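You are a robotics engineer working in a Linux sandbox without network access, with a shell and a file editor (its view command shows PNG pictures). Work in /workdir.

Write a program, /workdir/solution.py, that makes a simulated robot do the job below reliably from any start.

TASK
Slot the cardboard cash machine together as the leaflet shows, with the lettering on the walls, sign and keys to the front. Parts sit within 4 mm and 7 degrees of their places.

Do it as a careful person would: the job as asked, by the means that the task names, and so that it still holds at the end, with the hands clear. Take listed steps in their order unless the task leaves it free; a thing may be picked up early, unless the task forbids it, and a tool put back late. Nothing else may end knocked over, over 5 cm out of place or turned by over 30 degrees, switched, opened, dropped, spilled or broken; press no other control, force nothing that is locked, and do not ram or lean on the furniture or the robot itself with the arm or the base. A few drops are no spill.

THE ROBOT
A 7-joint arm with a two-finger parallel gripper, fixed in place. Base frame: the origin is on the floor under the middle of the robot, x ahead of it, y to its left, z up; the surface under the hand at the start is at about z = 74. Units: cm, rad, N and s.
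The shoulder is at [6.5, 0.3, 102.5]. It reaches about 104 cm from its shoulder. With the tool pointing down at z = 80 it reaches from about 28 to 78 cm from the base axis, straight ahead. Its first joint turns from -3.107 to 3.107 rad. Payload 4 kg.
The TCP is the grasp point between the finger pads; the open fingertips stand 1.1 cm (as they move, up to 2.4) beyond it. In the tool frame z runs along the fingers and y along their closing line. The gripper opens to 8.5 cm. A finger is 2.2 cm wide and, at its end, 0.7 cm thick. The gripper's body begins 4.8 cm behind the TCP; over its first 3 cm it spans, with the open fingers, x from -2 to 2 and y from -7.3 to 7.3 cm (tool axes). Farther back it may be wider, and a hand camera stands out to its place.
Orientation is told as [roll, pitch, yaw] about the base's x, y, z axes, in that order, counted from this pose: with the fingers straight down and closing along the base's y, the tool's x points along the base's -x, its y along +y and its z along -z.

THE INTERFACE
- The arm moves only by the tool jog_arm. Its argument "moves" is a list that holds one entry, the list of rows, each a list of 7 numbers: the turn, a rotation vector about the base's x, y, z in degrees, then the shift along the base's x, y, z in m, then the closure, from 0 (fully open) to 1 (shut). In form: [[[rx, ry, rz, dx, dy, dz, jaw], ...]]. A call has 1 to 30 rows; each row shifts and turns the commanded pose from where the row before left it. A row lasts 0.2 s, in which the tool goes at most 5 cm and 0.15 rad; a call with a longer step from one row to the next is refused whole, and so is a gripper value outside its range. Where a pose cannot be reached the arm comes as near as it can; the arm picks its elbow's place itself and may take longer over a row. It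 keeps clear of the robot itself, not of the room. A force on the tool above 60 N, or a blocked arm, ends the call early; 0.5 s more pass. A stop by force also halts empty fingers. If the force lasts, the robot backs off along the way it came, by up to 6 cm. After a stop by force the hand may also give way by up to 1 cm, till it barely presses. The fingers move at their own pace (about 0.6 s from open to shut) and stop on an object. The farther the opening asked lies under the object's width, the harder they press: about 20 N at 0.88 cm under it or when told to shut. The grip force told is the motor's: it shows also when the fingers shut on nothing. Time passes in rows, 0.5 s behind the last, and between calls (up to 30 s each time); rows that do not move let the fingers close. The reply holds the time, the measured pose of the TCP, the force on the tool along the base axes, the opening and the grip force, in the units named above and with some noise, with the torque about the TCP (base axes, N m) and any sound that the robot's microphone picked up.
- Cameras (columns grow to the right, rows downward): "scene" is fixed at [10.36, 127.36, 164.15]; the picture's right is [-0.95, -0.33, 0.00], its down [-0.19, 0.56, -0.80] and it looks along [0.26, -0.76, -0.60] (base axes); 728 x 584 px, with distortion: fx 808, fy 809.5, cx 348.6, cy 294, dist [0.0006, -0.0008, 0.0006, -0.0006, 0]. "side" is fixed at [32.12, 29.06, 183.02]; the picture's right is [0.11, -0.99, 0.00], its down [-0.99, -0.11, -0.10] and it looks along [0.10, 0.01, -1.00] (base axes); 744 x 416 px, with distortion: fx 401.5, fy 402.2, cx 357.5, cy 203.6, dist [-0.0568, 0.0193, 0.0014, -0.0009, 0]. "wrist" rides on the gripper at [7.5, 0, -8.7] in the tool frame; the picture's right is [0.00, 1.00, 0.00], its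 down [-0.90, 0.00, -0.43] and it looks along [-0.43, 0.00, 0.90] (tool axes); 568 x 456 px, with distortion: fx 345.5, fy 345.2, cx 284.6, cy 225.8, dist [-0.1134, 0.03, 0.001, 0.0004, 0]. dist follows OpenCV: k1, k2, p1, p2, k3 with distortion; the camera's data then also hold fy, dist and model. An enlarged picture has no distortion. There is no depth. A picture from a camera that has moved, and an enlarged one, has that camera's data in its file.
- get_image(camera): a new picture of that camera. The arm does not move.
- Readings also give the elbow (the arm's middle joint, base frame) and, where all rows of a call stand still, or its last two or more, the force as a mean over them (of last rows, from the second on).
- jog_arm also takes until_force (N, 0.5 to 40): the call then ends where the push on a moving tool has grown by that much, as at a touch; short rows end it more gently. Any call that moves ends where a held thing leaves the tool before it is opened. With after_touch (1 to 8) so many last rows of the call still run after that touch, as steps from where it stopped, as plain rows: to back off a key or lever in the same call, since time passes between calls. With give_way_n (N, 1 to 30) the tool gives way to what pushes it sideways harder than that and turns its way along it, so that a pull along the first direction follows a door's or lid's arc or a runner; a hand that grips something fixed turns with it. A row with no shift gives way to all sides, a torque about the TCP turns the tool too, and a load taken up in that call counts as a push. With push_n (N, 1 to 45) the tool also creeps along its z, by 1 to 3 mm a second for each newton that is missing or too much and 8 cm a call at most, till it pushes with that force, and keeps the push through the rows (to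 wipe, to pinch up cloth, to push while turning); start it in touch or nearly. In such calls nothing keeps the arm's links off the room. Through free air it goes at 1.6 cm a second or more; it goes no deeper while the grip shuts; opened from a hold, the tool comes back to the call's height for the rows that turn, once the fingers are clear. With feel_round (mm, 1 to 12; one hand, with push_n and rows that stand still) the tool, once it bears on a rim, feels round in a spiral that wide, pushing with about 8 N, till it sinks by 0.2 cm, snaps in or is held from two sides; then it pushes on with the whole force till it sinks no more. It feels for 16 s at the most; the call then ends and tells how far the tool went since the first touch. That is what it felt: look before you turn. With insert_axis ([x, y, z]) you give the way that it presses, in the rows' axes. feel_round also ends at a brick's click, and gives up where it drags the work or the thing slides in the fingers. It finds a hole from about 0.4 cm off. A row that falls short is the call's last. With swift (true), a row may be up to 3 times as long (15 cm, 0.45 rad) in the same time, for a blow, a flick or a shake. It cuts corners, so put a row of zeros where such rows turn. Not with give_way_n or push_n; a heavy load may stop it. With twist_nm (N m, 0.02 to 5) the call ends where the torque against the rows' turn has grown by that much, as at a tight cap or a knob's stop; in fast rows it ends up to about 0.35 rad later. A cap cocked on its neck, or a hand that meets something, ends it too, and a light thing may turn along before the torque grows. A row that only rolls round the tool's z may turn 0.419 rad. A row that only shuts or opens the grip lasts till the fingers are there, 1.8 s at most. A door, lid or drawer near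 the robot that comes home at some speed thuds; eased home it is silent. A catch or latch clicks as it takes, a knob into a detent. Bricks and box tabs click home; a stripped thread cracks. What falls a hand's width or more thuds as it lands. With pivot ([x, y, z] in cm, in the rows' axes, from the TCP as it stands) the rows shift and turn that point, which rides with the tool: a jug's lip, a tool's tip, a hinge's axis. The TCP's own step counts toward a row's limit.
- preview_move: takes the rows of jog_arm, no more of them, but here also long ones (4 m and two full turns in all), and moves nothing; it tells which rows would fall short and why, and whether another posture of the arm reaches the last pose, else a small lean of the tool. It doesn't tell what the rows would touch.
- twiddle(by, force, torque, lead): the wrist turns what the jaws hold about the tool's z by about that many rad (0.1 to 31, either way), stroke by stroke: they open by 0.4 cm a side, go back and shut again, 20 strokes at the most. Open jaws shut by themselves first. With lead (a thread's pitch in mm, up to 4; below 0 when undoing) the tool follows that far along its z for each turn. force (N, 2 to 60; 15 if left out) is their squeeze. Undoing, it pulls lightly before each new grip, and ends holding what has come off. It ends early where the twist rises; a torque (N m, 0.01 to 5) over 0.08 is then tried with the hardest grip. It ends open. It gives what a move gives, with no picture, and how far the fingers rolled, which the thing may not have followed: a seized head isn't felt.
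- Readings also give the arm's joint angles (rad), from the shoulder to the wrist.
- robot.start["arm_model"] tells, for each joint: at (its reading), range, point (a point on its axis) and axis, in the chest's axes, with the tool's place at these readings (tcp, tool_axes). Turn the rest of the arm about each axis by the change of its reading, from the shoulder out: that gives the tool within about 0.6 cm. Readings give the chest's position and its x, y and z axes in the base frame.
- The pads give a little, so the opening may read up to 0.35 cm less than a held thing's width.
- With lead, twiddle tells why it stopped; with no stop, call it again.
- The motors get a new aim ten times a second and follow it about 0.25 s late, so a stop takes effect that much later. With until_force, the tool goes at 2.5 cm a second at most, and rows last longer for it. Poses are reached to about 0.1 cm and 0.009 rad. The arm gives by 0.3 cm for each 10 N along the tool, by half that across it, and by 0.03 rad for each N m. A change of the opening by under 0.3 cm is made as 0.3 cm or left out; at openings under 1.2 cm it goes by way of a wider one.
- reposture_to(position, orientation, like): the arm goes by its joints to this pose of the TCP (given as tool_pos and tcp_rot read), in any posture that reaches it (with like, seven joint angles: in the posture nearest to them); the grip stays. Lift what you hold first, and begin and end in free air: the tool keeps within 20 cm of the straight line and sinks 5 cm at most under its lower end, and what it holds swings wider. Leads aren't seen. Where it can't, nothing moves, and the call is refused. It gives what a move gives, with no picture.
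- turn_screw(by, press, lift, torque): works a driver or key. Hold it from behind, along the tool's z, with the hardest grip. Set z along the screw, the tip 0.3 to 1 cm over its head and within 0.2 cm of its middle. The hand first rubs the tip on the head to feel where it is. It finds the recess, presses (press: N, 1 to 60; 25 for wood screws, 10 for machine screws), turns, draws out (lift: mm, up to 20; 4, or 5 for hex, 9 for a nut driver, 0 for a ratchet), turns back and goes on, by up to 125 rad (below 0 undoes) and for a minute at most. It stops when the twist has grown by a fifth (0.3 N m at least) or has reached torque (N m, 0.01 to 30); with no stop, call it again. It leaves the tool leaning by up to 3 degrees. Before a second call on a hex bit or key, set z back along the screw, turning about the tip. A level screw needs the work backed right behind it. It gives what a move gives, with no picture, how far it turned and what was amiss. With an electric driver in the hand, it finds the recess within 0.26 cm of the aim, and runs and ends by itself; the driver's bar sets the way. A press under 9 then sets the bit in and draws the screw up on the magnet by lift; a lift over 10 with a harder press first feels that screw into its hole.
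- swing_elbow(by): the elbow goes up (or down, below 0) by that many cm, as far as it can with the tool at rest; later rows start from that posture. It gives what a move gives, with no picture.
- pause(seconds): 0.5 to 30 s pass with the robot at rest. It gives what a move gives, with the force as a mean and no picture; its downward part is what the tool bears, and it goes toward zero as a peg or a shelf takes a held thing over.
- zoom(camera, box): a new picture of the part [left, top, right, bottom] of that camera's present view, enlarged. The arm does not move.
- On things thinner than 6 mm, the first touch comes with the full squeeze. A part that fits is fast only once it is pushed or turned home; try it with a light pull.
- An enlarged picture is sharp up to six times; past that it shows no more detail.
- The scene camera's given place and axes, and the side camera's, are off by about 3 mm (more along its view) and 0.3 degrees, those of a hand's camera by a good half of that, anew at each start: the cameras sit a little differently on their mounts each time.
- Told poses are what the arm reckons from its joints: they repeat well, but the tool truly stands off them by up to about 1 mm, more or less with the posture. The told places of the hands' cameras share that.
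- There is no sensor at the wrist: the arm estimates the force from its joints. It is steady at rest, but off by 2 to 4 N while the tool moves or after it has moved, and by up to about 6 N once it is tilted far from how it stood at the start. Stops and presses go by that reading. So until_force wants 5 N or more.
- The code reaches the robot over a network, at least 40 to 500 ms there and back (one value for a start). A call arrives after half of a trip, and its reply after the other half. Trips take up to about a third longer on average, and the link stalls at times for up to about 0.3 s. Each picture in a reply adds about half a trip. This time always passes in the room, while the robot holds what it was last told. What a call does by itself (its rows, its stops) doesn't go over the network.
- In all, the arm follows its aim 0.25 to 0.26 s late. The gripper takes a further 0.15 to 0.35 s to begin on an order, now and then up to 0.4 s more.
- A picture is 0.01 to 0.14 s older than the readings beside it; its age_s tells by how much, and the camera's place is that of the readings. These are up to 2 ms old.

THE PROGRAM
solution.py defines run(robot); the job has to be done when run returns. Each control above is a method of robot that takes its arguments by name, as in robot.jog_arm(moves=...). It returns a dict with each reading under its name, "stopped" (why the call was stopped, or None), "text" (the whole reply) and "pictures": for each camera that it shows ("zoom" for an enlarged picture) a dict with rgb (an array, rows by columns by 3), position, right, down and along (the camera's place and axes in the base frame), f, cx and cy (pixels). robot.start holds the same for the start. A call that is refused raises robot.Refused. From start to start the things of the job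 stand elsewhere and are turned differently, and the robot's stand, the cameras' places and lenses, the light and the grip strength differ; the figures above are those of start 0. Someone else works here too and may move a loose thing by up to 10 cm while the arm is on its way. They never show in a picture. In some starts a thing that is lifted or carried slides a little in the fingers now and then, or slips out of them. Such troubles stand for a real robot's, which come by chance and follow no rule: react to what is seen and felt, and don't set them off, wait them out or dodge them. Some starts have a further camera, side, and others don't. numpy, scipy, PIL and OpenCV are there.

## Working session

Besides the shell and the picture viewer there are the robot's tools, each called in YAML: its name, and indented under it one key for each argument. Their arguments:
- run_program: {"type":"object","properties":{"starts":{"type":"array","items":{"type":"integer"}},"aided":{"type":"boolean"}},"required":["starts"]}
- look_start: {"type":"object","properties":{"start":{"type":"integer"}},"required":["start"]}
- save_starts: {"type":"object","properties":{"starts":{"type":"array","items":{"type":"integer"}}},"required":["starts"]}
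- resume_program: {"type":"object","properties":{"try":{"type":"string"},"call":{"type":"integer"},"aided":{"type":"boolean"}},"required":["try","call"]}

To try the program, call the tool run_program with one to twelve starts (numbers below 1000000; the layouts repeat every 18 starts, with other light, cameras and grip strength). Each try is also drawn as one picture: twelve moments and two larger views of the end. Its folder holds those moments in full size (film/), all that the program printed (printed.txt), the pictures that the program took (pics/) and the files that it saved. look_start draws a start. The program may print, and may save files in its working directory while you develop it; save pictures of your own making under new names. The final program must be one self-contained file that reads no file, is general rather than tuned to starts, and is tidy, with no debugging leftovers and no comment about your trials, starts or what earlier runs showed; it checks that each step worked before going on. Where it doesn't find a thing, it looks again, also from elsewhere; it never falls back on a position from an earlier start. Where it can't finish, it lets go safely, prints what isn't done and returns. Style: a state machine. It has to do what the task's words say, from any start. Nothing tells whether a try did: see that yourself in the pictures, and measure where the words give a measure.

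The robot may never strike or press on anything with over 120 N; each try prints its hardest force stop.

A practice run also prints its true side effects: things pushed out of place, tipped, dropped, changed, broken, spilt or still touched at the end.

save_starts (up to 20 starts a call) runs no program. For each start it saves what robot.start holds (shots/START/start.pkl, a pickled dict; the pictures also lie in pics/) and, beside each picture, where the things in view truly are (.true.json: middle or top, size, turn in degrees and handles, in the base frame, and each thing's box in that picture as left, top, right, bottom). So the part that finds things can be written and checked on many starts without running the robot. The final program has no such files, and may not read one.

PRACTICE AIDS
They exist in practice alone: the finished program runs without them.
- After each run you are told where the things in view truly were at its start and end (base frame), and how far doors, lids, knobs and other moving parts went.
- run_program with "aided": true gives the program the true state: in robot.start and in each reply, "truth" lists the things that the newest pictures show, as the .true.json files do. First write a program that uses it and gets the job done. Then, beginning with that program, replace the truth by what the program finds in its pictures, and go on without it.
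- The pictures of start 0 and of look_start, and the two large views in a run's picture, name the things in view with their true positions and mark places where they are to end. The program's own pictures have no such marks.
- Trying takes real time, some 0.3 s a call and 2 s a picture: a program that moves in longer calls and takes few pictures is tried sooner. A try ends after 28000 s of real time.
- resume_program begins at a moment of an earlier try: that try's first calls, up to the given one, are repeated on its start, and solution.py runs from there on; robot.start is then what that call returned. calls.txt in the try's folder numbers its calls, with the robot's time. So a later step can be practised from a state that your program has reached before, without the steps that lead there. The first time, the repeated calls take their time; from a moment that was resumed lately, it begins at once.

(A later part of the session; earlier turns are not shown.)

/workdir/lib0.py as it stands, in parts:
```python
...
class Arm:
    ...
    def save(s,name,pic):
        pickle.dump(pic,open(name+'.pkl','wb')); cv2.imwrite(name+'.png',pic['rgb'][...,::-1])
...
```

```bash
cd /workdir && cat src/g_job.py | sed -n 400,770p; cat src/z_run.py
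```

```text
        self.check_hold()
        return free

    # Finding the work

    def survey(self):
        """Find the kit, and learn how the cameras truly sit."""
        bench, eyes = self.bench, self.eyes
        scene = eyes.look('scene') if self.setbacks else eyes.lenses['scene']
        fit = find_kit(scene)
        if fit.support < 0.6:
            raise Setback('the kit is not to be seen')
        bench.kit = pose(np.r_[fit.T[:2, 3], SURFACE - TABLE], turn(Z, np.degrees(unstep(fit.T)[5])))
        if self.arm.overturned() or abs(self.arm.joints[2]) > 0.9:
            self.arm.reposture(self.vantage((-8, -15, 0), 40))
        sightings, pads = [], []
        for heading in (-90, 90, 180):
            self.fly(self.vantage((0, 0, 0), 27, heading))
            view = eyes.look('wrist', apply(bench.kit, BASE.corners))
            sightings.append((view, Fit(BASE, bench.kit, spread(0.6, 0.7), [view], most=500)))
        for prism in PADS.prisms:
            view = eyes.look('wrist', apply(self.arm.tool, Shape(prism).corners))
            view.hand = []
            basis = spread(0.3, 0.3, pivot=eyes.on_hand[:3, 3])
            pads.append((view, Fit(PADS, self.arm.tool, basis, [view]), self.arm.tool))
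        if min(fit.support for _, fit in sightings) < 0.6:
            raise Setback('the base is not clearly seen')
        bench.kit, eyes.mounts['wrist'] = calibrate(sightings, bench.kit, pads)
        bench.set_scene_camera([scene])
        return self.choose

    def choose(self):
        """Take up the next part of the leaflet."""
        left = [p for p in PARTS if p not in self.bench.fitted]
        if not left:
            return self.finish if self.inspected else self.inspect
        self.part, self.grasp = left[0], None
        if self.setbacks[self.part] >= PATIENCE:
            return self.finish
        return self.scan if self.bench.missing() else self.plan

    def scan(self):
        """Look for the missing parts: round where they last were, then along the table, ever further afield."""
        bench, views = self.bench, []
        sweeps = [(site + np.array([-8 * Y, -9 * X, 8 * Y]), 33) for p in bench.missing() for site in bench.sites(p)]
        sweeps += [(np.linspace((x, first, MAT), (x, last, MAT), count), distance) for x, first, last, count, distance
                   in ((-18, -42, 8, 5, 31), (-4, -48, 42, 6, 44), (-26, -48, 42, 6, 44))]
        while sweeps and bench.missing():
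            stops, distance = sweeps.pop(0)
            if apply(inv(bench.kit), self.arm.tool[:3, 3])[1] > stops[:, 1].mean():
                stops = stops[::-1]
            for i, stop in enumerate(stops):
                self.fly(self.vantage(stop, distance))
                views.append(self.eyes.look('wrist'))
                if i in (0, len(stops) - 1):
                    far = stops[[len(stops) // 2, -1 - i]] + np.reshape(np.c_[rect(0, 0, 18, 10), np.zeros(4)], (4, 1, 3))
                    views.append(self.eyes.look('scene', apply(bench.kit, np.vstack(far))))
            for part in bench.missing():
                bench.find(part, views, SURE if sweeps else SURE - 0.17)
        if self.part in bench.missing():
            raise Setback('it is nowhere to be seen')
        return self.plan

    def inspect(self):
        """Look the machine over: what has been knocked out of its place has to be fitted again."""
        bench, views, fitted = self.bench, [], set(self.bench.fitted)
        corners = np.vstack([apply(T, shape.corners) for shape, T in bench.bodies(*(set(PARTS) - fitted))[3:]])
        for heading in (-90, 90, 180):
            self.fly(self.vantage((0, 0, 6), 36, heading))
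            views.append(self.eyes.look('wrist', corners))
        bench.review([*views, self.eyes.look('scene', corners)])
        for part in fitted - bench.fitted:
            print(f'{part.name}: it is no longer in its place')
            self.setbacks[part] += 1
        self.inspected = True
        return self.choose

    # Taking a part

    def plan(self):
        """Choose a grasp that serves at the part's place too; failing that, one to set it down anew."""
        at = self.bench.at[self.part]
        if self.bench.fitted and not self.inspected:
            return self.inspect
        if self.seated():
            return self.verify
        self.grasp = self.fitting(self.bench.kit @ at) or self.regrasp(self.bench.kit @ at)
        return self.approach

    def fitting(self, here):
        """The best grasp that takes the part from a pose into its place, or None."""
        part, kit, chain = self.part, self.bench.kit, self.arm.chain
        places, bodies = [kit @ part.place @ twin for twin in part.twins], self.bench.bodies(part)
        takes = [here] + [tipped(chain, part, here)] * (in_rack(part, inv(kit) @ here) and part.shape in (SIDE, BACK))
        best, least = None, np.inf
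        for extra, (way, taken) in enumerate((w, t) for w in part.ways for t in takes):
            grasp = choose_grasp(chain, part, here, taken, places, way @ kit[:3, :3].T, bodies, self.shunned[part])
            if grasp and grasp.cost + 0.3 * extra < least:
                best, least = grasp, grasp.cost + 0.3 * extra
            if least < 1.7:
                break
        return best

    def regrasp(self, here):
        """A grasp that sets the part down so that it can be fitted from there, if need be by further stages."""
        part, bodies, stages = self.part, self.bench.bodies(self.part), list(self.bench.stages(self.part))

        @lru_cache(None)
        def serving(i, moves):
            return [T for T in stages[i][0] if (self.fitting(T) if moves == 1 else leading(T, moves - 1))]

        def leading(T, moves):
            for i, (_, gates) in enumerate(stages):
                way = np.outer((max(gates), 0), Z)
                found = choose_grasp(self.arm.chain, part, T, T, serving(i, moves), way, bodies, self.shunned[part])
                if found:
                    found.gates = gates
                    return found
            return None

        self.setbacks[part] += 1
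        grasp = leading(here, 1) or leading(here, 2) or leading(here, 3)
        if grasp is None:
            self.bench.doubt(part)
            raise Setback('there is no way to take hold of it')
        return grasp

    def approach(self):
        """Bring the open hand before the part, and see that all is as it was."""
        part, bench, grasp = self.part, self.bench, self.grasp
        here, tool = bench.kit @ bench.at[part], grasp.taken @ grasp.tool
        before = self.backed_off(tool, here)
        self.fly(self.arm.chain.within_reach(before), grasp.opening, [tool, shifted(tool, 2.5 * Z)])
        seen = bench.confirm(part, self.eyes.look('wrist', apply(here, 1.15 * part.shape.corners)))
        loose = [p for p in bench.loose() if p is not part]
        if loose:
            corners = np.vstack([apply(bench.kit @ bench.at[p], 1.3 * p.shape.corners) for p in loose])
            bench.check_loose(self.eyes.look('scene', corners), part)
        if seen is None:
            bench.doubt(part)
        gone = [p.name for p in (part, *loose) if p not in bench.at]
        if gone:
            raise Setback(f'the {gone[0]} is not where it was')
        shift, angle = apart(here, seen)
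        if shift > 0.6 or angle > 8:
            bench.lay(part, seen)
            raise Setback('it has been shifted')
        grasp.taken = seen @ inv(here) @ grasp.taken
        return self.grip

    def grip(self):
        """Go in with care, close the fingers, and check what is between them."""
        arm, grasp = self.arm, self.grasp
        tool = grasp.taken @ grasp.tool
        back = -apply(inv(tool), arm.tool[:3, 3])[2]
        arm.move(tool @ pose((0, 0, 0.4 - back)))
        for goal in (tool @ pose((0, 0, -0.5)), tool):
            arm.move(goal, stride=0.45, until_force=7)
            if apart(arm.tool, goal)[0] > 0.35:
                raise Setback('the hand met something on its way in')
        if not arm.pinch(grasp.width):
            arm.grip(grasp.opening)
            self.bench.doubt(self.part)
            raise Setback('the fingers did not close on it as they should')
        grasp.tool = grasp.tool @ step(unstep(inv(tool) @ arm.tool) * SLIDING)
        self.held, self.gripped = inv(grasp.tool), arm.tool
        self.set_out()
        self.bench.take(self.part)
        if self.engaged():
            return self.align
        arm.move(shifted(arm.tool, 1.8 * self.way_out()), stride=0.9)
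        self.check_hold()
        return self.carry

    def carry(self):
        """Bring the part well above its goal, then lower with care: it may have slid on the way."""
        arm, tool = self.arm, self.goal @ inv(self.held)
        hover = shifted(tool, self.way[0] + HOVER * Z - self.part.shy * self.bench.kit[:3, 0] * (not self.staging))
        high = arm.chain.within_reach(shifted(hover, self.sag() * Z))
        self.fly(high, then=[hover, *(shifted(tool, d) for d in self.way)])
        if not arm.move(hover, stride=0.5, until_force=8):
            arm.move(shifted(arm.tool, 0.8 * Z))
        self.check_hold()
        return self.align

    # Fitting it

    def align(self):
        """See how the part sits in the fingers and where its seat is."""
        part, bench, arm, grasp = self.part, self.bench, self.arm, self.grasp
        self.looks += 1
        if self.looks > 7:
            raise Setback('it does not go in')
        T = arm.tool @ inv(grasp.tool)
        views, kit = bench.close_up(part, T, inv(bench.kit) @ grasp.goal if self.staging else None)
        fit = bench.in_hand(part, T, self.sag(), views, kit)
        if fit.support < 0.5:
            raise Setback('it is not in the fingers as it was taken')
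        self.held = inv(arm.tool) @ fit.T
        if self.staging:
            seat = kit
        elif part.hosts == SIDES and bench.swaying():
            dx, dy, _ = bench.sway(part, fit.T, views, kit)
            seat, self.way = kit @ pose(dx * X), swayed(grasp.way, max(part.gates), dy * kit[:3, 1])
        else:
            seat = bench.seat(part, fit.T, views, kit)
        self.goal = seat @ inv(bench.kit) @ grasp.goal
        if part.shape in SPINDLES:
            axis = SPINDLES[part.shape]
            lean = Rotation.align_vectors([self.goal[:3, axis]], [fit.T[:3, axis]])[0].as_matrix()
            self.goal[:3, :3] = lean @ fit.T[:3, :3]
        shift, angle = apart(T, fit.T)
        if shift > 0.35 or angle > 2.5:
            slide = unstep(self.held @ grasp.tool) * (SLIDING if grasp.width < 1 else 1)
            grasp.tool, self.hunt = grasp.tool @ inv(step(slide)), Hunt(self.gates)
            if not (self.staging or self.engaged() or self.passable()):
                raise Setback('it has slid too far in the fingers')
        if (shift < 0.6 and angle < 4) or self.engaged():
            return self.insert
        self.steer([np.r_[self.offset()[:2], max(self.offset()[2], self.way[0, 2] + HOVER)]], True, stride=1)
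        return self.align

    def line_up(self, aim):
        """Set the part square, just above the beginning of its way, or where it is if it is engaged."""
        way = self.way
        target = along(way, self.offset()[2] if self.engaged() else way[0, 2] + 0.45) + aim
        for i in range(3):
            askew = apart(self.arm.tool @ self.held, self.goal)[1] > (0.35, 0.6, 1.0)[i]
            if askew or norm((self.offset() - target)[:2]) > 0.15 or i == 0:
                self.steer([target + 0.35 * Z, target], askew, stride=0.6, until_force=8)

    def press(self, aim, force, first=()):
        """Lower the part along its way until it bears on something. Tells how high above its goal it is."""
        way, offsets = self.way, list(first)
        while True:
            z = (offsets or [self.offset()])[-1][2]
            while z > -0.3 and len(offsets) < 20:
                z -= 0.3 if 0.9 < z < way[0, 2] - 0.6 else 0.15
                offsets.append(along(way, z) + aim)
            free = self.steer(offsets, until_force=force)
            if not free or z <= -0.3 or self.offset()[2] > z + 0.3:
                return self.offset()[2]
            offsets = []

    def wriggle(self):
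        """Work a caught part round a small circle while it is pushed a little lower."""
        start, angles = self.offset(), np.radians(60 * np.arange(13))
        helix = np.c_[0.17 * np.cos(angles), 0.17 * np.sin(angles), -np.linspace(0.08, 0.42, 13)]
        self.steer(start + np.vstack([-0.06 * Z, helix, -0.42 * Z]))

    def sink(self, aim, first):
        """Press gently; where the part catches, wriggle it in or follow its bevel. Tells the height that is left."""
        way = self.way
        height, before = self.press(aim, 6, first), np.inf
        while 0.15 < height < before - 0.15 and (height > 0.7 or height < way[0, 2] - 0.35):
            if 0.7 < height < way[0, 2] + 0.5:
                self.wriggle()
            height, before = self.press((self.offset() - along(way, self.offset()[2])) * (1, 1, 0), 8), height
        return height

    def insert(self):
        """Lower the part. Where it catches, lift it a little and try where the seat is then likeliest."""
        way, axes, first = self.way, self.bench.kit[:3, :3], []
        aim = axes @ self.hunt.aim()
        self.line_up(aim)
        for _ in range(3):
            height = self.sink(aim, first)
            if height < np.clip(0.42 * way[0, 2], 0.2, 0.55):
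                return self.release
            if height > way[0, 2] + 0.5:
                break
            self.hunt.caught(axes.T @ (self.offset() - along(way, height)), height)
            aim = axes @ self.hunt.aim()
            first = [self.offset() + 0.3 * Z, along(way, height + 0.4) + aim]
        self.steer([self.offset() + (0.3 if self.engaged() else 0.9) * Z], stride=0.8)
        return self.align

    def withdraw(self):
        """Lift the held part back along its way, until it is clear of its seat."""
        way, now = self.way, self.offset()
        aside = now - along(way, now[2])
        self.steer([point + aside for point in (*way[::-1], way[0] + 0.8 * Z) if point[2] > now[2]] or [now], stride=0.8)

    def release(self):
        """Let go of the part and draw the hand back."""
        arm, T = self.arm, self.arm.tool @ self.held
        arm.grip(self.grasp.release)
        self.held = None
        self.bench.at[self.part] = inv(self.bench.kit) @ T
        arm.move(self.backed_off(arm.tool, T), stride=1.5)
        if not self.staging:
            return self.verify
        self.bench.lay(self.part, T)
        return self.choose

    def verify(self):
        """See that the part sits in its place."""
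        part, bench = self.part, self.bench
        T = bench.kit @ bench.at[part]
        views, kit = bench.close_up(part, T)
        bodies = bench.bodies(part, kit=kit)[3:]
        for shift, degrees in ((0.15, 1.5), (0.2, 6), (0.3, 15)):
            basis = spread(shift, degrees, pivot=part.shape.foot(T) * (degrees > 2))
            fit = Fit.best(part.shape, T, basis, views, bodies)
            if degrees > 2:
                fit = Fit.best(part.shape, fit.T, spread(0.15, 1.5), views, bodies)
            if fit.support > 0.8 and fit.merit > 0.48:
                break
        else:
            bench.lose(part)
            raise Setback('it is not where it was let go')
        bench.at[part] = inv(kit) @ fit.T
        if not self.seated():
            raise Setback('it does not sit in its place')
        bench.fitted.add(part)
        self.inspected &= len(bench.fitted) < len(PARTS)
        return self.choose

    # Setbacks, and the end

    def recover(self):
        """After a setback: free the hand, and take the part up afresh."""
        arm, bench = self.arm, self.bench
        if self.part is None:
            return self.survey if self.setbacks[None] < PATIENCE else None
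        self.inspected = False
        if self.setbacks[self.part] > 1 and self.grasp:
            self.shunned[self.part].append(self.grasp.tool)
        if self.holding():
            return self.release if self.engaged() else self.set_down if self.staging else self.put_back
        if self.held is not None:
            last = arm.tool @ self.held
            near = [T for T in (self.grasp.taken, self.goal) if norm((T - last)[:2, 3]) < 6]
            bench.leads[self.part] = [inv(bench.kit) @ T for T in (last, *near)]
        self.held = None
        arm.set_jaw(min(OPEN, arm.width + 0.6))
        arm.move(arm.tool, arm.tool @ pose((0, 0, -4)), stride=1.5)
        return self.choose

    def put_back(self):
        """Take the held part back to where it came from, set as square as the arm's reach allows."""
        grasp, shape = self.grasp, self.part.shape
        if norm(self.offset()[:2]) < 3:
            self.withdraw()
        poses = np.array([between(grasp.taken, self.gripped @ self.held, share) for share in np.linspace(0, 1, 6)])
        undersides = np.array([apply(T, shape.corners)[:, 2].min() for T in poses])
        poses[:, 2, 3] += undersides[0] - undersides
        reached = np.isfinite(strain(self.arm.chain, shifted(poses @ inv(self.held), 2 * Z)))
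        grasp.goal, grasp.release = poses[reached.argmax() if reached.any() else -1], grasp.opening
        grasp.way, grasp.gates = np.outer((1, 0), self.way_out()), {1: (0.1, 0.1)}
        self.set_out()
        return self.carry

    def set_down(self):
        """Lower the held part until it bears on something: on open ground, unless it is just above its goal."""
        arm, bench, T = self.arm, self.bench, self.arm.tool @ self.held
        if norm(self.offset()[:2]) > 3:
            spot = apply(bench.kit, bench.open_ground(self.part)) + (3 + norm(self.part.shape.foot(T))) * Z
            tools = np.array([pose(spot, turn(Z, a) @ T[:3, :3]) for a in range(0, 360, 30)]) @ inv(self.held)
            self.fly(tools[strain(arm.chain, tools).argmin()])
        arm.move(shifted(arm.tool, (SURFACE - arm.tool[2, 3]) * Z), stride=0.4, until_force=6)
        return self.release

    def finish(self):
        """Take the hand clear of the work."""
        self.fly(self.vantage((0, 0, 8), 38))


def run(robot):
    job = Job(robot)
    job.run(job.survey)
    left = [part.name for part in PARTS if part not in job.bench.fitted]
    print('Not fitted: ' + ', '.join(left) if left else 'The cash machine is together.')
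```

```bash
cd /workdir && cat > ends.py <<'EOF'
import sys, glob
from PIL import Image, ImageDraw
runs = sorted(r for pat in sys.argv[1:] for r in glob.glob('runs/' + pat))
tiles = []
for r in runs:
    im = Image.open(r + '/film.png').convert('RGB')
    last = Image.open(sorted(glob.glob(r + '/film/*.png'))[-1]).convert('RGB')
    w, h = im.size
    t = Image.new('RGB', (1000, 400))
    t.paste(last.resize((500, 400)), (0, 0))
    t.paste(im.crop((710, 600, 1210, 1000)), (500, 0))
    ImageDraw.Draw(t).text((5, 5), r, fill='red')
    tiles.append(t)
cols = 2 if len(tiles) > 2 else 1
out = Image.new('RGB', (1000 * cols, 400 * ((len(tiles) + cols - 1) // cols)))
for i, t in enumerate(tiles):
    out.paste(t, (1000 * (i % cols), 400 * (i // cols)))
out.save('v/ends.png')
EOF
python ends.py '026*'
```

```text
(no output)
```

View /workdir/v/ends.png

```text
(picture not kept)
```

```bash
cd /workdir && cat src/c_vision.py src/d_arm.py
```

```text
# ----------------------------------------------------------------------------
# Pictures, and fitting shapes to their edges
# ----------------------------------------------------------------------------

class View:
    """A picture with its camera. `mount` corrects the camera's told pose."""

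    def __init__(self, picture, mount=None, hand=()):
        axes = np.array([picture[k] for k in ('right', 'down', 'along')], float).T
        self.told = pose(picture['position'], Rotation.from_matrix(axes).as_matrix())
        self.T = self.told if mount is None else self.told @ mount
        self.f = np.array([picture['f'], picture.get('fy', picture['f'])])
        self.centre = np.array([picture['cx'], picture['cy']])
        self.dist = picture.get('dist')
        self.rgb = cv2.GaussianBlur(np.asarray(picture['rgb'], np.float32), (0, 0), 0.7)
        self.size = np.array(self.rgb.shape[1::-1])
        self.hand = list(hand)

    @property
    def eye(self):
        return self.T[:3, 3]

    def project(self, points, T=None):
        p = apply(inv(self.T if T is None else T), points)
        xy = p[..., :2] / np.maximum(p[..., 2:], 1e-3)
        if self.dist is not None:
            k1, k2, p1, p2 = self.dist[:4]
            x, y = xy[..., 0], xy[..., 1]
            r2 = np.minimum(x * x + y * y, 2.0)
            xy = xy * (1 + k1 * r2 + k2 * r2 * r2)[..., None] + np.stack(
                [2 * p1 * x * y + p2 * (r2 + 2 * x * x), p1 * (r2 + 2 * y * y) + 2 * p2 * x * y], -1)
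        return xy * self.f + self.centre

    def onto(self, pixels, height):
        """The points at this height that the pixels show."""
        xy = (np.reshape(pixels, (-1, 2)) - self.centre) / self.f
        if self.dist is not None:
            xy = cv2.undistortPoints(xy[:, None], np.eye(3), np.array(self.dist, float))[:, 0]
        rays = np.c_[xy, np.ones(len(xy))] @ self.T[:3, :3].T
        return self.eye + rays * ((height - self.eye[2]) / rays[:, 2:])

    def shows(self, pixels, margin=3):
        return ((pixels > margin) & (pixels < self.size - 1 - margin)).all(-1)

    def sample(self, pixels, image=None):
        at = np.asarray(pixels, np.float32)
        return cv2.remap(self.rgb if image is None else image, at[..., 0], at[..., 1],
                         cv2.INTER_LINEAR, borderMode=cv2.BORDER_REPLICATE)

    def sees(self, points, bodies):
        """Which points are in the picture and hidden neither by a body nor by the hand."""
        seen = self.shows(self.project(points))
        for shape, T in [*bodies, *self.hand]:
            if seen.any():
                seen[seen] = ~shape.blocks(T, points[seen], self.eye)
        return seen


class Edges:
    """The picture's contrast across each visible edge point of a shape."""

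    def __init__(self, view, shape, T, basis, bodies, most):
        self.view = view
        p, along, n1, n2 = shape.edges.transpose(1, 0, 2)
        to_eye = unit(apply(inv(T), view.eye) - p)
        f1, f2 = (n1 * to_eye).sum(1), (n2 * to_eye).sum(1)
        outline = f1 * f2 < 0
        crease = (np.minimum(f1, f2) > 0.12) & ((n1 * n2).sum(1) < 0.75)
        i = np.flatnonzero((outline | crease) & (np.abs((along * to_eye).sum(1)) < 0.97))
        i = thinned(i[view.shows(view.project(apply(T, p[i])))], 3 * most)
        i = thinned(i[view.sees(apply(T, p[i]), [(shape, T), *bodies])], most)
        self.points = p[i]
        if not len(i):
            return
        self.pixels = view.project(apply(T, self.points))
        tangent = view.project(apply(T, self.points + 0.1 * along[i])) - self.pixels
        self.normals = unit(tangent[:, ::-1] * [1, -1])
        outward = view.project(apply(T, self.points + 0.05 * (n1 + n2)[i])) - self.pixels
        self.normals *= np.where((outward * self.normals).sum(1) < 0, -1, 1)[:, None]
        self.slopes = np.stack([self.offsets(T @ step(b * 0.05), self.pixels) / 0.05
                                for b in basis.T], 1)
        distance = norm(apply(T, self.points) - view.eye, axis=1)
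        self.noise = np.hypot(0.5, 0.01 * view.f[0] / distance)
        swell = ((self.pixels - self.pixels.mean(0)) * self.normals).sum(1) * (distance.mean() / 1500) ** 2
        self.flaws = np.c_[self.noise, swell, self.normals * view.f[0] * distance.mean() / 230000]
        self.blur = max(1.0, self.noise.mean())
        self.reach = int(np.clip(3 * np.percentile(norm(self.slopes, axis=1), 90), 6 * self.blur, 90))
        line = self.pixels[:, None] + np.arange(-self.reach - 1, self.reach + 2)[:, None] \
            * self.normals[:, None]
        profile = np.mean([view.sample(line + s * tangent[:, None]) for s in (-1, -0.5, 0, 0.5, 1)], 0)
        change = norm(profile[:, 2:] - profile[:, :-2], axis=2)
        self.contrast = change / (profile[:, 1:-1].mean(2) + 60) * view.shows(line[:, 1:-1], 1)
        self.response = self.contrast / (self.contrast + 0.12)

    def offsets(self, T, pixels):
        return ((self.view.project(apply(T, self.points)) - pixels) * self.normals).sum(1)

    def score(self, trials, blur):
        """The summed response for each trial error of the pose."""
        r = self.response
        if blur > 1:
            r = cv2.GaussianBlur(maximum_filter1d(r, int(blur) | 1, axis=1), (0, 1), blur / 2)
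        at = np.clip(np.rint(self.slopes @ trials.T) + self.reach, 0, 2 * self.reach).astype(int)
        return np.take_along_axis(r, at, 1).sum(0)

    def peaks(self, expected, width):
        """The offset and the strength of the best edge near each expected offset."""
        c = self.contrast
        left, mid, right = c[:, :-2], c[:, 1:-1], c[:, 2:]
        at = np.arange(1, 2 * self.reach) - self.reach \
            + 0.5 * (left - right) / np.minimum(left - 2 * mid + right, -1e-6)
        strength = self.response[:, 1:-1] * ((mid >= left) & (mid > right) & (mid > 0.035))
        worth = strength * np.exp(-0.5 * ((at - expected[:, None]) / width) ** 2)
        rows, best = np.arange(len(c)), worth.argmax(1)
        return at[rows, best], worth[rows, best]


class Fit:
    """A shape's pose, refined from a guess so that its edges meet those in the views.

    basis: the guess's likely errors, in the shape's frame (see spread).
    support: the share of the visible edge points that found an edge. merit: how well they did.
    strain: how far the pose had to move. doubt: what is left of the basis after the fit.
    seed: above 0, the search sets out from a random pose.
    """

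    def __init__(self, shape, guess, basis, views, bodies=(), most=260, seed=0):
        rng = np.random.default_rng(seed)
        total = rng.normal(size=basis.shape[1]) * 0.8 * (seed > 0)
        self.T, self.support, self.merit, self.count, self.doubt = guess @ step(basis @ total), 0.0, 0.0, 0, basis
        self.strain, self.matches = 0.0, []
        for scale in (1.0, 0.25, 0.0):
            sets = [Edges(v, shape, self.T, basis * max(scale, 0.05), bodies, most) for v in views]
            sets = [s for s in sets if len(s.points)]
            if not sets:
                return
            u = self.search(sets, total, scale, rng) if scale else np.zeros_like(total)
            u = self.settle(sets, u, total, max(scale, 0.05), basis)
            total += u * max(scale, 0.05)
            self.T = self.T @ step(basis @ u * max(scale, 0.05))
        self.strain = 0.002 * total @ total

    @classmethod
    def best(cls, *arguments):
        """The best of several fits that set out from different poses."""
        return max((cls(*arguments, seed=seed) for seed in range(8)), key=lambda fit: fit.merit - fit.strain)

    @staticmethod
    def search(sets, total, scale, rng):
        """Sample poses, ever closer round the best ones."""
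        count = sum(len(s.points) for s in sets)
        size = np.median(np.concatenate([norm(s.slopes, axis=1) for s in sets]))
        best = np.zeros((1, len(total)))
        for width in (1.2, 0.5, 0.22, 0.1, 0.05):
            trials = best[rng.integers(len(best), size=700)] + width * rng.normal(size=(700, len(total)))
            trials = np.vstack([best, trials])
            score = sum(s.score(trials, 0.4 * width * size) for s in sets) / count
            score -= 0.004 * ((total + scale * trials) ** 2).sum(1)
            best = trials[np.argsort(-score)[:24 if width > 0.2 else 6]]
        return best[0]

    def settle(self, sets, u, total, scale, basis):
        """Weighted least squares on the nearest edges.

        Each view may see the shape a little fat, and a far one a little scaled and shifted.
        """
        n, extra = len(u), np.zeros(4 * len(sets))
        own = np.repeat(np.eye(len(sets)), [len(s.points) for s in sets], 0)
        noise = np.concatenate([s.noise for s in sets])
        slopes = np.hstack([np.vstack([s.slopes for s in sets]), block_diag(*(s.flaws for s in sets))])
        trust = 1 / noise ** 2 / (own @ np.maximum(1, own.sum(0) / 50))
        prior = np.r_[np.full(n, scale), extra + 1]
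        u = np.r_[u, extra]
        for width in (2.5, 1.8, 1.3, 1.3, 1.3):
            expected = np.split(slopes @ u, np.cumsum(own.sum(0)).astype(int)[:-1])
            found = [s.peaks(e, width * s.blur) for s, e in zip(sets, expected)]
            at, worth = (np.concatenate(v) for v in zip(*found))
            weighted = slopes.T * worth * trust
            hessian = weighted @ slopes + np.diag(prior ** 2)
            u = np.linalg.solve(hessian, weighted @ at - np.r_[scale * total, extra])
        self.count, self.support, self.merit = len(at), np.mean(worth > 0.15), worth.mean()
        self.doubt = basis * scale @ np.linalg.cholesky(np.linalg.inv(hessian)[:n, :n])
        self.matches = [(s.view, s.points, s.pixels + s.normals * a[:, None], s.normals, w)
                        for s, (a, w) in zip(sets, found)]
        return u[:n]


def calibrate(sightings, T, pads):
    """The base's pose and the correction of the hand camera's mount.

    sightings: (view, fit) of the base from several sides; pads: (view, fit, tool pose).
    """
    def error(view, fit, body, mount, shift, degrees):
        d = unstep(inv(fit.T) @ view.T @ inv(view.told @ mount) @ body)
        noise = np.hstack([fit.doubt, spread(shift, degrees, pivot=apply(inv(fit.T), view.eye))])
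        return np.linalg.solve(np.linalg.cholesky(noise @ noise.T), d)

    def misfit(d):
        body, mount = T @ step(d[:6]), step(d[6:])
        return np.concatenate([*(error(v, f, body, mount, 0.05, 0.06) for v, f in sightings),
                               *(error(v, f, tool, mount, 0.015, 0.1) for v, f, tool in pads),
                               unstep(body)[3:5] / 0.0005, d[6:9] / 0.3, d[9:] / 0.005])

    d = least_squares(misfit, np.zeros(12), loss='soft_l1', f_scale=2, x_scale=[1, 1, 1, .03, .03, .03] * 2).x
    return T @ step(d[:6]), step(d[6:])



# ----------------------------------------------------------------------------
# The arm
# ----------------------------------------------------------------------------

DOWN = np.diag([-1.0, 1.0, -1.0])
UPPER_ARM, FOREARM, WRIST = 42.08, 31.43, 30.95
NEAREST, FARTHEST = 25.5, 73.0
FIRM = 15.0


class Setback(Exception):
    """A step did not work as planned."""


@lru_cache(None)
def limb(length):
    return Shape(Prism('z', -5, length + 5, circle(0, 0, 12, 8)))


class Chain:
    """The arm's kinematics, from the model that the robot tells."""

    def __init__(self, start):
        model = start['arm_model']
        chest = pose(start['chest position'], np.array(start['chest axes']).T)
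        self.at, self.range = np.array(model['at']), np.array(model['range'])
        self.points = apply(chest, model['point'])
        self.axes = unit(np.array(model['axis']) @ chest[:3, :3].T)
        self.tool = chest @ pose(model['tcp'], Rotation.from_matrix(np.array(model['tool_axes']).T).as_matrix())
        self.shoulder = np.r_[self.points[0, :2], self.points[1, 2]]

    def stretch(self, tools):
        """For tool poses and a raised elbow: the wrist's distance from the shoulder, its bend and its roll."""
        y, z = tools[..., :3, 1], tools[..., :3, 2]
        out = tools[..., :3, 3] - WRIST * z - self.shoulder
        distance = norm(out, axis=-1, keepdims=True)
        up = unit(Z - unit(out) * unit(out)[..., 2:])
        along = (FOREARM ** 2 - UPPER_ARM ** 2 + distance ** 2) / (2 * distance)
        forearm = unit(along * unit(out) - np.sqrt((FOREARM ** 2 - along ** 2).clip(0)) * up)
        hinge = np.cross(up, out)
        hinge = unit(hinge - (forearm + z) * (hinge * z).sum(-1, keepdims=True)
                     / (1 + (forearm * z).sum(-1, keepdims=True)))
        roll = np.arctan2((np.cross(hinge, y) * z).sum(-1), -(hinge * y).sum(-1))
        swivel = np.cross(forearm, z)
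        roll_alone = np.arctan2((np.cross(swivel, y) * z).sum(-1), -(swivel * y).sum(-1))
        bend = np.arccos((forearm * z).sum(-1).clip(-1, 1))
        return distance[..., 0], bend, np.where(bend > 0.5, roll_alone, roll)

    def within_reach(self, T, nearest=NEAREST - 0.5, farthest=FARTHEST + 0.2):
        """The pose, shifted level as far as the reach demands, and leant outward as far as the wrist does."""
        axis = np.cross(T[:3, 3] - self.shoulder, Z)
        for lean in range(0, 60, 2):
            P = pose(T[:3, 3], turn(axis, lean) @ T[:3, :3])
            out = P[:3, 3] - WRIST * P[:3, 2] - self.shoulder
            level = np.sqrt(max(np.clip(norm(out), nearest, farthest) ** 2 - out[2] ** 2, 0))
            P = shifted(P, np.r_[unit(out[:2]) * level - out[:2], 0])
            if self.stretch(P)[1] < 1.99:
                break
        return P

    def forward(self, joints):
        """The tool's pose, and a point on each joint's axis with its direction."""
        T, points, axes = np.eye(4), [], []
        for p, a, R in zip(self.points, self.axes,
                           Rotation.from_rotvec(self.axes * (joints - self.at)[:, None]).as_matrix()):
            points.append(apply(T, p))
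            axes.append(T[:3, :3] @ a)
            T = T @ pose(p - R @ p, R)
        return T @ self.tool, np.array(points), np.array(axes)

    def limbs(self, joints):
        """The arm's links as bodies, from the stand to the wrist."""
        points = self.forward(joints)[1]
        ends = [self.shoulder - 40 * Z, self.shoulder, points[3], points[5]]
        return [(limb(round(norm(b - a))), pose(a, Rotation.align_vectors([b - a], [Z])[0].as_matrix()))
                for a, b in zip(ends, ends[1:])]

    def solve(self, goal, joints):
        """Joint angles near the given ones that reach the goal, or None."""
        for _ in range(80):
            T, points, axes = self.forward(joints)
            error = np.r_[(goal - T)[:3, 3] / 30, Rotation.from_matrix(goal[:3, :3] @ T[:3, :3].T).as_rotvec()]
            if norm(error) < 0.001:
                return joints
            J = np.vstack([np.cross(axes, T[:3, 3] - points).T / 30, axes.T])
            change = J.T @ np.linalg.solve(J @ J.T + 1e-4 * np.eye(6), error)
            joints = np.clip(joints + change * min(1, 0.3 / np.abs(change).max()), *self.range.T)
        return None

    def upright(self, goal):
        """A posture for the goal with the elbow up and the joints clear of their stops."""
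        heading = np.arctan2(*(goal[:2, 3] - self.shoulder[:2])[::-1])
        found = [self.solve(goal, np.array([heading + e / 2, 0.6, e, 1.2, -e / 2, 1.2, last]))
                 for e in (0, 0.5, -0.5) for last in (-2, 0, 2)]
        return min((q for q in found if q is not None), default=None, key=lambda q: abs(q[2]) + 0.2 * abs(q[4])
                   - 4 * min(0.3, np.minimum(q - self.range[:, 0], self.range[:, 1] - q).min()))


class Arm:
    """Moves the tool through poses, and keeps the latest readings."""

    def __init__(self, robot):
        self.robot, self.chain, self.jaw = robot, Chain(robot.start), 0.0
        self.stiffnesses = []
        self.note(robot.start)

    def note(self, reply):
        self.tool = pose(reply['tool_pos'], Rotation.from_euler('xyz', reply['tcp_rot']).as_matrix() @ DOWN)
        self.reading, self.joints = self.tool, np.array(reply['joint angles'])
        self.width, self.squeeze = reply['gripper_width'], reply['grip_force']

    def rows(self, poses, stride, radians):
        rows, last = [], self.tool
        for T in poses:
            shift = (T - last)[:3, 3]
            rotation = Rotation.from_matrix(T[:3, :3] @ last[:3, :3].T).as_rotvec()
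            n = max(1, int(np.ceil(max(norm(shift) / stride, norm(rotation) / radians))))
            rows += [np.r_[np.degrees(rotation) / n, shift / 100 / n, self.jaw].tolist()] * n
            last = T
        return rows

    def reaches(self, way, then=()):
        """Whether the arm can follow the way, and then go through further poses."""
        rows = self.rows([*thinned(np.array(way), 30 - len(then)), *then], 100, 3.2)
        return 'fall short' not in self.robot.preview_move(moves=[rows])['text']

    def move(self, *poses, stride=4.6, **options):
        """Go through the poses. Tells whether nothing stopped the arm."""
        rows = self.rows(poses, stride, 0.145)
        for i in range(0, len(rows), 30):
            reply = self.robot.jog_arm(moves=[rows[i:i + 30]], **options)
            self.note(self.robot.pause(seconds=1) if 'left the tool' in (reply['stopped'] or '') else reply)
            if reply['stopped'] or 'out of reach' in reply['text']:
                return False
        return True

    def set_jaw(self, width):
        """The opening for the moves to come; at 0 the fingers shut on what is between them."""
        self.jaw = float(np.clip(1 - width / 8.55, 0, 1)) if width < OPEN else 0.0

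    def grip(self, width):
        self.set_jaw(width)
        self.move(self.tool)

    def pinch(self, width):
        """Close on a thing with a force that card can bear. Tells whether the fingers hold it.

        The force grows with how far the opening lies under the width; each grip shows how fast.
        """
        under = FIRM / np.median(self.stiffnesses or [60])
        for _ in range(3):
            self.grip(width - 0.045 - under)
            if not max(0.12, width - 0.4) < self.width < width + 0.25:
                return False
            if self.jaw < 1 and self.width > width - 0.12:
                self.stiffnesses.append(np.clip(self.squeeze / under, 17, 80))
            if self.squeeze > 0.6 * FIRM:
                break
            under = min(under * FIRM / max(self.squeeze, 1), under + 0.4)
            self.grip(width + 0.4)
        return self.squeeze > 3

    def overturned(self):
        """Whether the shoulder faces away from the work, where its first joint soon comes to its stop."""
        return self.joints[1] < -0.3

    def raise_elbow(self):
        if abs(self.joints[2]) > 0.8:
            self.note(self.robot.swing_elbow(by=15))

    def reposture(self, goal):
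        joints = self.chain.upright(goal)
        if joints is None:
            raise Setback('no posture reaches the goal')
        angles = Rotation.from_matrix(goal[:3, :3] @ DOWN).as_euler('xyz')
        self.note(self.robot.reposture_to(position=goal[:3, 3].tolist(), orientation=angles.tolist(),
                                          like=joints.tolist()))


class Eyes:
    """Takes pictures, and keeps what is known of the cameras' true poses."""

    def __init__(self, robot, arm):
        self.robot, self.arm = robot, arm
        self.lenses = {name: View(robot.start['pictures'][name]) for name in ('wrist', 'scene')}
        self.mounts = {name: np.eye(4) for name in self.lenses}
        self.on_hand, self.discords = inv(arm.tool) @ self.lenses['wrist'].told, []

    def camera(self, name, tool):
        return (tool @ self.on_hand if name == 'wrist' else self.lenses[name].told) @ self.mounts[name]

    def pixels(self, name, points, tool):
        return self.lenses[name].project(points, self.camera(name, tool))

    def discord(self, position):
        """How far the hand camera's told places steadily lie from where the arm's readings put them."""
        tool = self.arm.reading
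        self.discords.append(np.c_[tool[:3, :3], np.eye(3), position - (tool @ self.on_hand)[:3, 3]])
        rows = np.vstack(self.discords)
        return rows[-3:, :6] @ np.linalg.lstsq(rows[:, :6], rows[:, 6], rcond=0.02)[0]

    def look(self, name, points=None):
        """A view of a camera: whole, or enlarged round the points."""
        if points is None:
            picture = self.robot.get_image(camera=name)['pictures'][name]
        else:
            size = self.lenses[name].size
            pixels = self.pixels(name, points, self.arm.tool).clip(0, size)
            low, high = pixels.min(0), pixels.max(0)
            half = size * np.clip(((high - low + 8) / size).max(), 1 / 6, 0.98) / 2
            middle = np.clip((low + high) / 2, half, size - half)
            box = np.rint(np.r_[middle - half, middle + half]).astype(int).tolist()
            picture = self.robot.zoom(camera=name, box=box)['pictures']['zoom']
        if name == 'wrist':
            picture = {**picture, 'position': picture['position'] - self.discord(np.array(picture['position']))}
        view = View(picture, self.mounts[name])
        if name == 'wrist':
            self.arm.tool = view.told @ inv(self.on_hand)
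        view.hand = [(hand(round(self.arm.width, 1), name != 'wrist'), self.arm.tool)]
        if name != 'wrist':
            view.hand += self.arm.chain.limbs(self.arm.joints)
        return view
```

```bash
cd /workdir && cat src/e_plan.py src/e_qgrasp.py
```

```text
# ----------------------------------------------------------------------------
# Ways through the air
# ----------------------------------------------------------------------------

SURFACE = 74.0
CRUISE = SURFACE + 8.5


def swing_and_twist(T):
    """The tool's lean from straight down, as a rotation vector, and its turn about the vertical."""
    lean = unit(np.cross(-Z, T[:3, 2])) * np.arccos(np.clip(-T[2, 2], -1, 1))
    R = Rotation.from_rotvec(-lean).as_matrix() @ T[:3, :3] @ DOWN
    return lean, np.arctan2(R[1, 0], R[0, 0])


class Pilot:
    """Brings the hand, with what it holds, to a pose: up, across and down.

    movers: shapes with their poses in the tool's frame. sag: how much lower these may come to hang on the way.
    """

    def __init__(self, arm):
        self.arm, self.chain = arm, arm.chain
        self.obstacles, self.movers, self.sag = None, [], 0.0

    def legs(self, start, goal, height, turns):
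        (lean0, twist0), (lean1, twist1) = swing_and_twist(start), swing_and_twist(goal)
        twist = (twist1 - twist0 + np.pi) % (2 * np.pi) - np.pi + 2 * np.pi * turns
        a, b = (shifted(T, (0, 0, max(0, height - T[2, 3]))) for T in (start, goal))
        n = int(np.ceil(max(norm((b - a)[:3, 3]) / 4.2, np.hypot(twist, norm(lean1 - lean0)) / 0.135, 1)))
        far = np.clip(self.chain.stretch(np.array([start, goal]))[0] + (0.5, 0), 71.5, FARTHEST + 0.2)
        near = np.clip(self.chain.stretch(np.array([start, goal]))[0], 0, 29)

        def limited(T, share):
            return self.chain.within_reach(T, *(np.interp(share, (0, 1), v) for v in (near, far)))

        def vertical(A, B, share):
            count = int(np.ceil(abs(B[2, 3] - A[2, 3]) / 4.2))
            return [limited(between(A, B, (i + 1) / count), share) for i in range(count)]

        across = []
        for s in np.arange(1, n + 1) / n:
            lean = Rotation.from_rotvec(lean0 + s * (lean1 - lean0)).as_matrix()
            across.append(limited(pose((a + s * (b - a))[:3, 3],
                                       lean @ turn(Z, np.degrees(twist0 + s * twist)) @ DOWN), s))
        return vertical(start, a, 0), across, vertical(b, goal, 1)

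    def plan(self, goal, turns=0):
        """The lowest way that is clear, or None."""
        def gaps(T):
            return np.array([self.obstacles.gap(shape, T @ at, 1.6) for shape, at in self.movers])

        def hanging(T):
            return T[2, 3] + self.sag - min(apply(T @ at, shape.corners)[:, 2].min() for shape, at in self.movers)

        start = self.arm.tool
        first, last = (np.minimum(gaps(T), 0.4) - 0.12 for T in (start, goal))
        lowest = max(start[2, 3], goal[2, 3])
        if norm((goal - start)[:2, 3]) > 4:
            lowest = max(lowest, CRUISE + max(hanging(start), hanging(goal)))
        for height in lowest + np.arange(0, 32, 2.0):
            up, across, down = self.legs(start, goal, height, turns)
            level = [shifted(T, -sag * Z) for sag in {0, self.sag} for T in [start, *up][-1:] + across]
            if all((gaps(T) > need).all() for leg, need in ((level, 1.5), (up, first), (down, last)) for T in leg):
                return [*up, *up[-1:], *across, *across[-1:], *down][:-1] + [goal]
        return None

    def ways(self, goal):
        """Whole turns to add to the shortest twist, the likeliest first."""
        start = self.arm.tool
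        twist = (swing_and_twist(goal)[1] - swing_and_twist(start)[1] + np.pi) % (2 * np.pi) - np.pi
        wrists = [T[:3, 3] - WRIST * T[:3, 2] - self.chain.shoulder for T in (start, goal)]
        heading = np.diff(np.unwrap([np.arctan2(w[1], w[0]) for w in wrists]))[0]
        roll = self.arm.joints[6] + self.arm.joints[4] * np.cos(self.arm.joints[5]) + twist - heading
        return sorted((0, -1, 1), key=lambda turns: abs(roll + 2 * np.pi * turns) + 0.1 * abs(turns))[:2]

    def fly(self, goal, obstacles, movers, sag, then):
        """Go to the goal in a posture from which the poses in `then` can be reached."""
        self.obstacles, self.movers, self.sag = obstacles, movers, sag
        if not sag and self.arm.overturned():
            return self.fly_by_joints(goal, then)
        if not sag:
            self.arm.raise_elbow()
        for turns in self.ways(goal):
            way = self.plan(goal, turns)
            if way and self.arm.reaches(way, then):
                return self.arm.move(*way)
        if self.chain.upright(goal) is None:
            raise Setback('the arm cannot reach so far')
        return self.fly_by_joints(goal, then)

    def fly_by_joints(self, goal, then):
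        """Change the posture high above everything, then come down."""
        load = self.movers[-1][0] if self.movers[1:] else PADS
        height = self.obstacles.high[1:, 2].max() + 10 + norm(load.high - load.low)
        high = [self.chain.within_reach(shifted(T, (0, 0, max(0, height - T[2, 3]))), 32, 62)
                for T in (self.arm.tool, goal)]
        way = self.plan(high[0])
        if way is None or not self.arm.move(*way):
            return False
        self.arm.reposture(high[1])
        way = self.plan(goal)
        if way is None or not self.arm.reaches(way, then):
            raise Setback('no clear way for the arm')
        return self.arm.move(*way)

    def vantage(self, target, distance, heading, camera):
        """A tool pose from which the hand's camera has the target above the fingers in its picture."""
        R = turn(Z, heading) @ DOWN
        T = pose(-R @ (distance * unit((-0.25, 0, 1)) + camera[:3, 3]), R)
        axis = np.cross(Z, self.chain.shoulder - target)
        leaning = np.array([pose(target, turn(axis, lean)) @ T for lean in sorted(range(-24, 49, 4), key=abs)])
        reach, bend, _ = self.chain.stretch(leaning)
        return leaning[np.argmax((reach > 30) & (reach < 71) & (bend < 1.9))]


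# ----------------------------------------------------------------------------
# Choosing how to hold a part
# ----------------------------------------------------------------------------

STEEPEST = 66
HOVER = 1.2


@lru_cache(None)
def holds(part):
    """Tool poses in the part's frame that pinch it, with their widths and how poorly each one holds."""
    tools, widths, costs = [], [], []
    for prism, at in part.pinches:
        width = prism.hi - prism.lo
        uv = grid(prism.low + 0.04, prism.high, 0.12, 0)[:, :2]
        uv = uv[prism.encloses(uv)]
        middle = (prism.axes @ apply(inv(at), part.shape.middle))[:2]
        edgewise = width > 3 and np.ptp(uv, axis=0).min() < 0.7
        depths = (0.15, 0.3, 0.45) * int(edgewise) + (0.6, 0.8, 1.05, 1.4, 1.8, 2.3, 2.8)
        for angle in np.radians(np.arange(0, 360, 7.5)):
            ahead, aside = np.array([np.cos(angle), np.sin(angle)]), np.array([-np.sin(angle), np.cos(angle)])
            s, t = uv @ ahead, uv @ aside
            z = np.r_[ahead, 0] @ prism.axes
            for offset in (t.min() + t.max()) / 2 + np.arange(-12, 13) * np.clip(np.ptp(t) / 8, 0.4, 0.9):
                strip = np.abs(t - offset) < 1.05
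                for depth in depths if strip.any() else ():
                    reach = s[strip].min() + depth
                    patch = uv[strip & (s < reach - 0.1)]
                    if len(patch) < (3 if edgewise else 14) or reach > s[strip].max() + 0.6:
                        continue
                    centre = patch.mean(0)
                    cost = 0.5 / max(norm(patch.std(0)), 0.3 * edgewise) + 0.1 * norm(centre - middle) + 0.12 * width \
                        + edgewise * (1.5 + 2 * max(0, 0.6 - depth) + max(0, 1 - len(patch) / 14)) \
                        + 0.8 * abs(centre @ aside - offset) + 0.3 * max(0, reach - centre @ ahead - 1.3)
                    tcp = np.r_[ahead * (reach - tip(width)) + aside * offset, 0] @ prism.axes
                    for y in (prism.axes[2], -prism.axes[2]):
                        toward_camera = (prism.axes @ np.cross(y, z))[:2] @ aside
                        end_unseen = width < 1 and ((t[s < reach + 1] - offset) * toward_camera).max() > 7.7
                        tools.append(at @ pose(tcp, np.c_[np.cross(y, z), y, z]))
                        widths.append(width)
                        costs.append(cost + 0.35 * end_unseen)
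    return np.array(tools), np.array(widths), np.array(costs)


class Grasp:
    """tool: the tool's pose in the part's frame. taken, goal: the part's poses when gripped and when let go.

    way: the part's offsets from the goal as it goes in. opening, release: the openings before and after.
    gates: as a part's, if the goal is not its place.
    """

    def __init__(self, tool, width, taken, goal, way, opening, release, cost):
        self.tool, self.width, self.taken, self.goal, self.way = tool, width, taken, goal, way
        self.opening, self.release, self.cost, self.gates = opening, release, cost, None


def along(way, height):
    """The offset at a height of a way that leads down."""
    return np.r_[[np.interp(height, way[::-1, 2], way[::-1, i]) for i in (0, 1)], height]


def swayed(way, gate, offset):
    """The way, bent so as to meet leaning walls at a gate and to set them upright below it."""
    heights = np.unique([*way[:, 2], gate, gate - 3])[::-1]
    return np.array([along(way, z) + offset * np.clip((z - gate) / 3 + 1, 0, z / gate) for z in heights])


def strain(chain, tools):
    """How awkward each tool pose is for the arm: infinite where it cannot be taken."""
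    lean = np.degrees(np.arccos((-tools[:, 2, 2]).clip(-1, 1)))
    reach, bend, roll = chain.stretch(tools)
    cost = 0.004 * lean + 0.12 * (reach - 69.5).clip(0) + 0.08 * (30 - reach).clip(0) \
        + 2 * (bend - 1.8).clip(0) + 0.8 * (np.abs(roll) - 2.3).clip(0)
    return np.where((lean < STEEPEST) & (reach > NEAREST) & (reach < FARTHEST) & (bend < 1.98), cost, np.inf)


def room(obstacles, opening, poses):
    """The least gap, up to 0.5 cm, that the hand leaves at any of the poses."""
    shape, least = hand(round(min(opening, OPEN), 1)), 0.5
    for T in poses:
        least = min(least, obstacles.gap(shape, T, 0.5)) if least > 0.1 else least
    return least


def best_opening(obstacles, tool, width, gaps):
    """The most room that the open hand can have on its way in to a pose, and the opening for it."""
    way = [tool @ pose((0, 0, -back)) for back in (0, 1.5, 3.5)]
    most, opening = max((round(room(obstacles, w, way), 2), -w) for w in np.clip(width + 2 * np.array(gaps), 1.3, OPEN))
    return most, -opening


def choose_grasp(chain, part, here, taken, goals, way, bodies, shunned=()):
    """The best grasp that takes the part from here along a way into one of the goals, or None.

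    shunned: the tool's poses on the part in grasps that have failed.
    """
    if not goals:
        return None
    tools, widths, costs = holds(part)
    for failed in shunned:
        costs = costs + 0.5 * ((tools[:, :3, :3] * failed[:3, :3]).sum((1, 2)) > 2.85)
    tips = np.array([np.c_[np.full_like(widths, x), s * (widths / 2 + y), tip(widths) - z, np.ones_like(widths)]
                     for x, y, z in ((0.75, 0.2, 0), (-0.75, 0.2, 0), (1.1, 0.6, 0.4), (-1.1, 0.6, 0.4))
                     for s in (-1, 1)])
    tips = np.einsum('nij,knj->nki', tools[:, :3], tips)
    bodies = [(shape, shifted(T, -0.07 * Z * (part.shape is CARD and shape is CUTTING_MAT))) for shape, T in bodies]
    others, at_pick, at_taken, *at_goals = (Obstacles([*bodies, *[(part.shape, T)] * (T is not None)])
                                            for T in (None, here, taken, *goals))

    def priced(T, obstacles, lift, costs):
        costs = costs + (strain(chain, T @ tools) + strain(chain, shifted(T @ tools, lift))) / 2
        usable = np.flatnonzero(np.isfinite(costs))
        if len(usable):
            costs[usable[obstacles.gaps(apply(T, tips[usable]), 0.2).min(1) < 0.12]] = np.inf
        return costs

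    @lru_cache(None)
    def picking(i):
        if room(at_taken, widths[i] + 0.3, [taken @ tools[i]]) < 0.12:
            return 0, OPEN
        return best_opening(at_pick, taken @ tools[i], widths[i], (0.3, 0.5, 0.75, 1.1))

    def placing(g, i):
        tool = goals[g] @ tools[i]
        held = room(others, widths[i], [shifted(tool, along(way, z)) for z in np.arange(0, way[0, 2] + 1, 2.0)])
        if held < 0.12:
            return 0, OPEN
        most, opening = best_opening(at_goals[g], tool, widths[i], (0.3, 0.55))
        return min(most, held), opening

    def hidden(g, i):
        hover = shifted(goals[g], way[0] + HOVER * Z)
        points, eye = apply(hover, thinned(part.shape.edges[:, 0], 30)), apply(hover @ tools[i], EYE)
        return np.any([shape.blocks(T, points, eye) for shape, T in bodies], 0).mean()

    costs = priced(taken, at_taken, 2.5 * Z, costs)
    table = np.array([priced(T, at, way[0] + HOVER * Z, costs + 0.3 * (1 + (T @ tools)[:, 2, 2]))
                      for T, at in zip(goals, at_goals)])
    best = None
    for flat in np.argsort(table, axis=None)[:min(np.isfinite(table).sum(), 1500)]:
        g, i = np.unravel_index(flat, table.shape)
        if best and table[g, i] > best.cost - 0.05:
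            break
        first, opening = picking(i)
        last, release = placing(g, i) if first >= 0.12 else (0, OPEN)
        cost = table[g, i] + 1.5 * sum(max(0, min(0.45, (OPEN - widths[i]) / 2) - r) for r in (first, last))
        cost += 2 * hidden(g, i) if last >= 0.12 else np.inf
        if cost < (best.cost if best else np.inf):
            best = Grasp(tools[i], widths[i], taken, goals[g], way, opening, release, cost)
    return best


def tipped(chain, part, here):
    """The pose of a standing panel when it leans a little toward the robot, as its rails allow."""
    normal = part.shape.prisms[0].axes[2]
    toward = normal * np.sign(normal @ apply(inv(here), chain.shoulder))
    foot = pose((0, 0, part.shape.low[2] + 0.4))
    return here @ foot @ pose(R=turn(np.cross(Z, toward), 2.5)) @ inv(foot)
```

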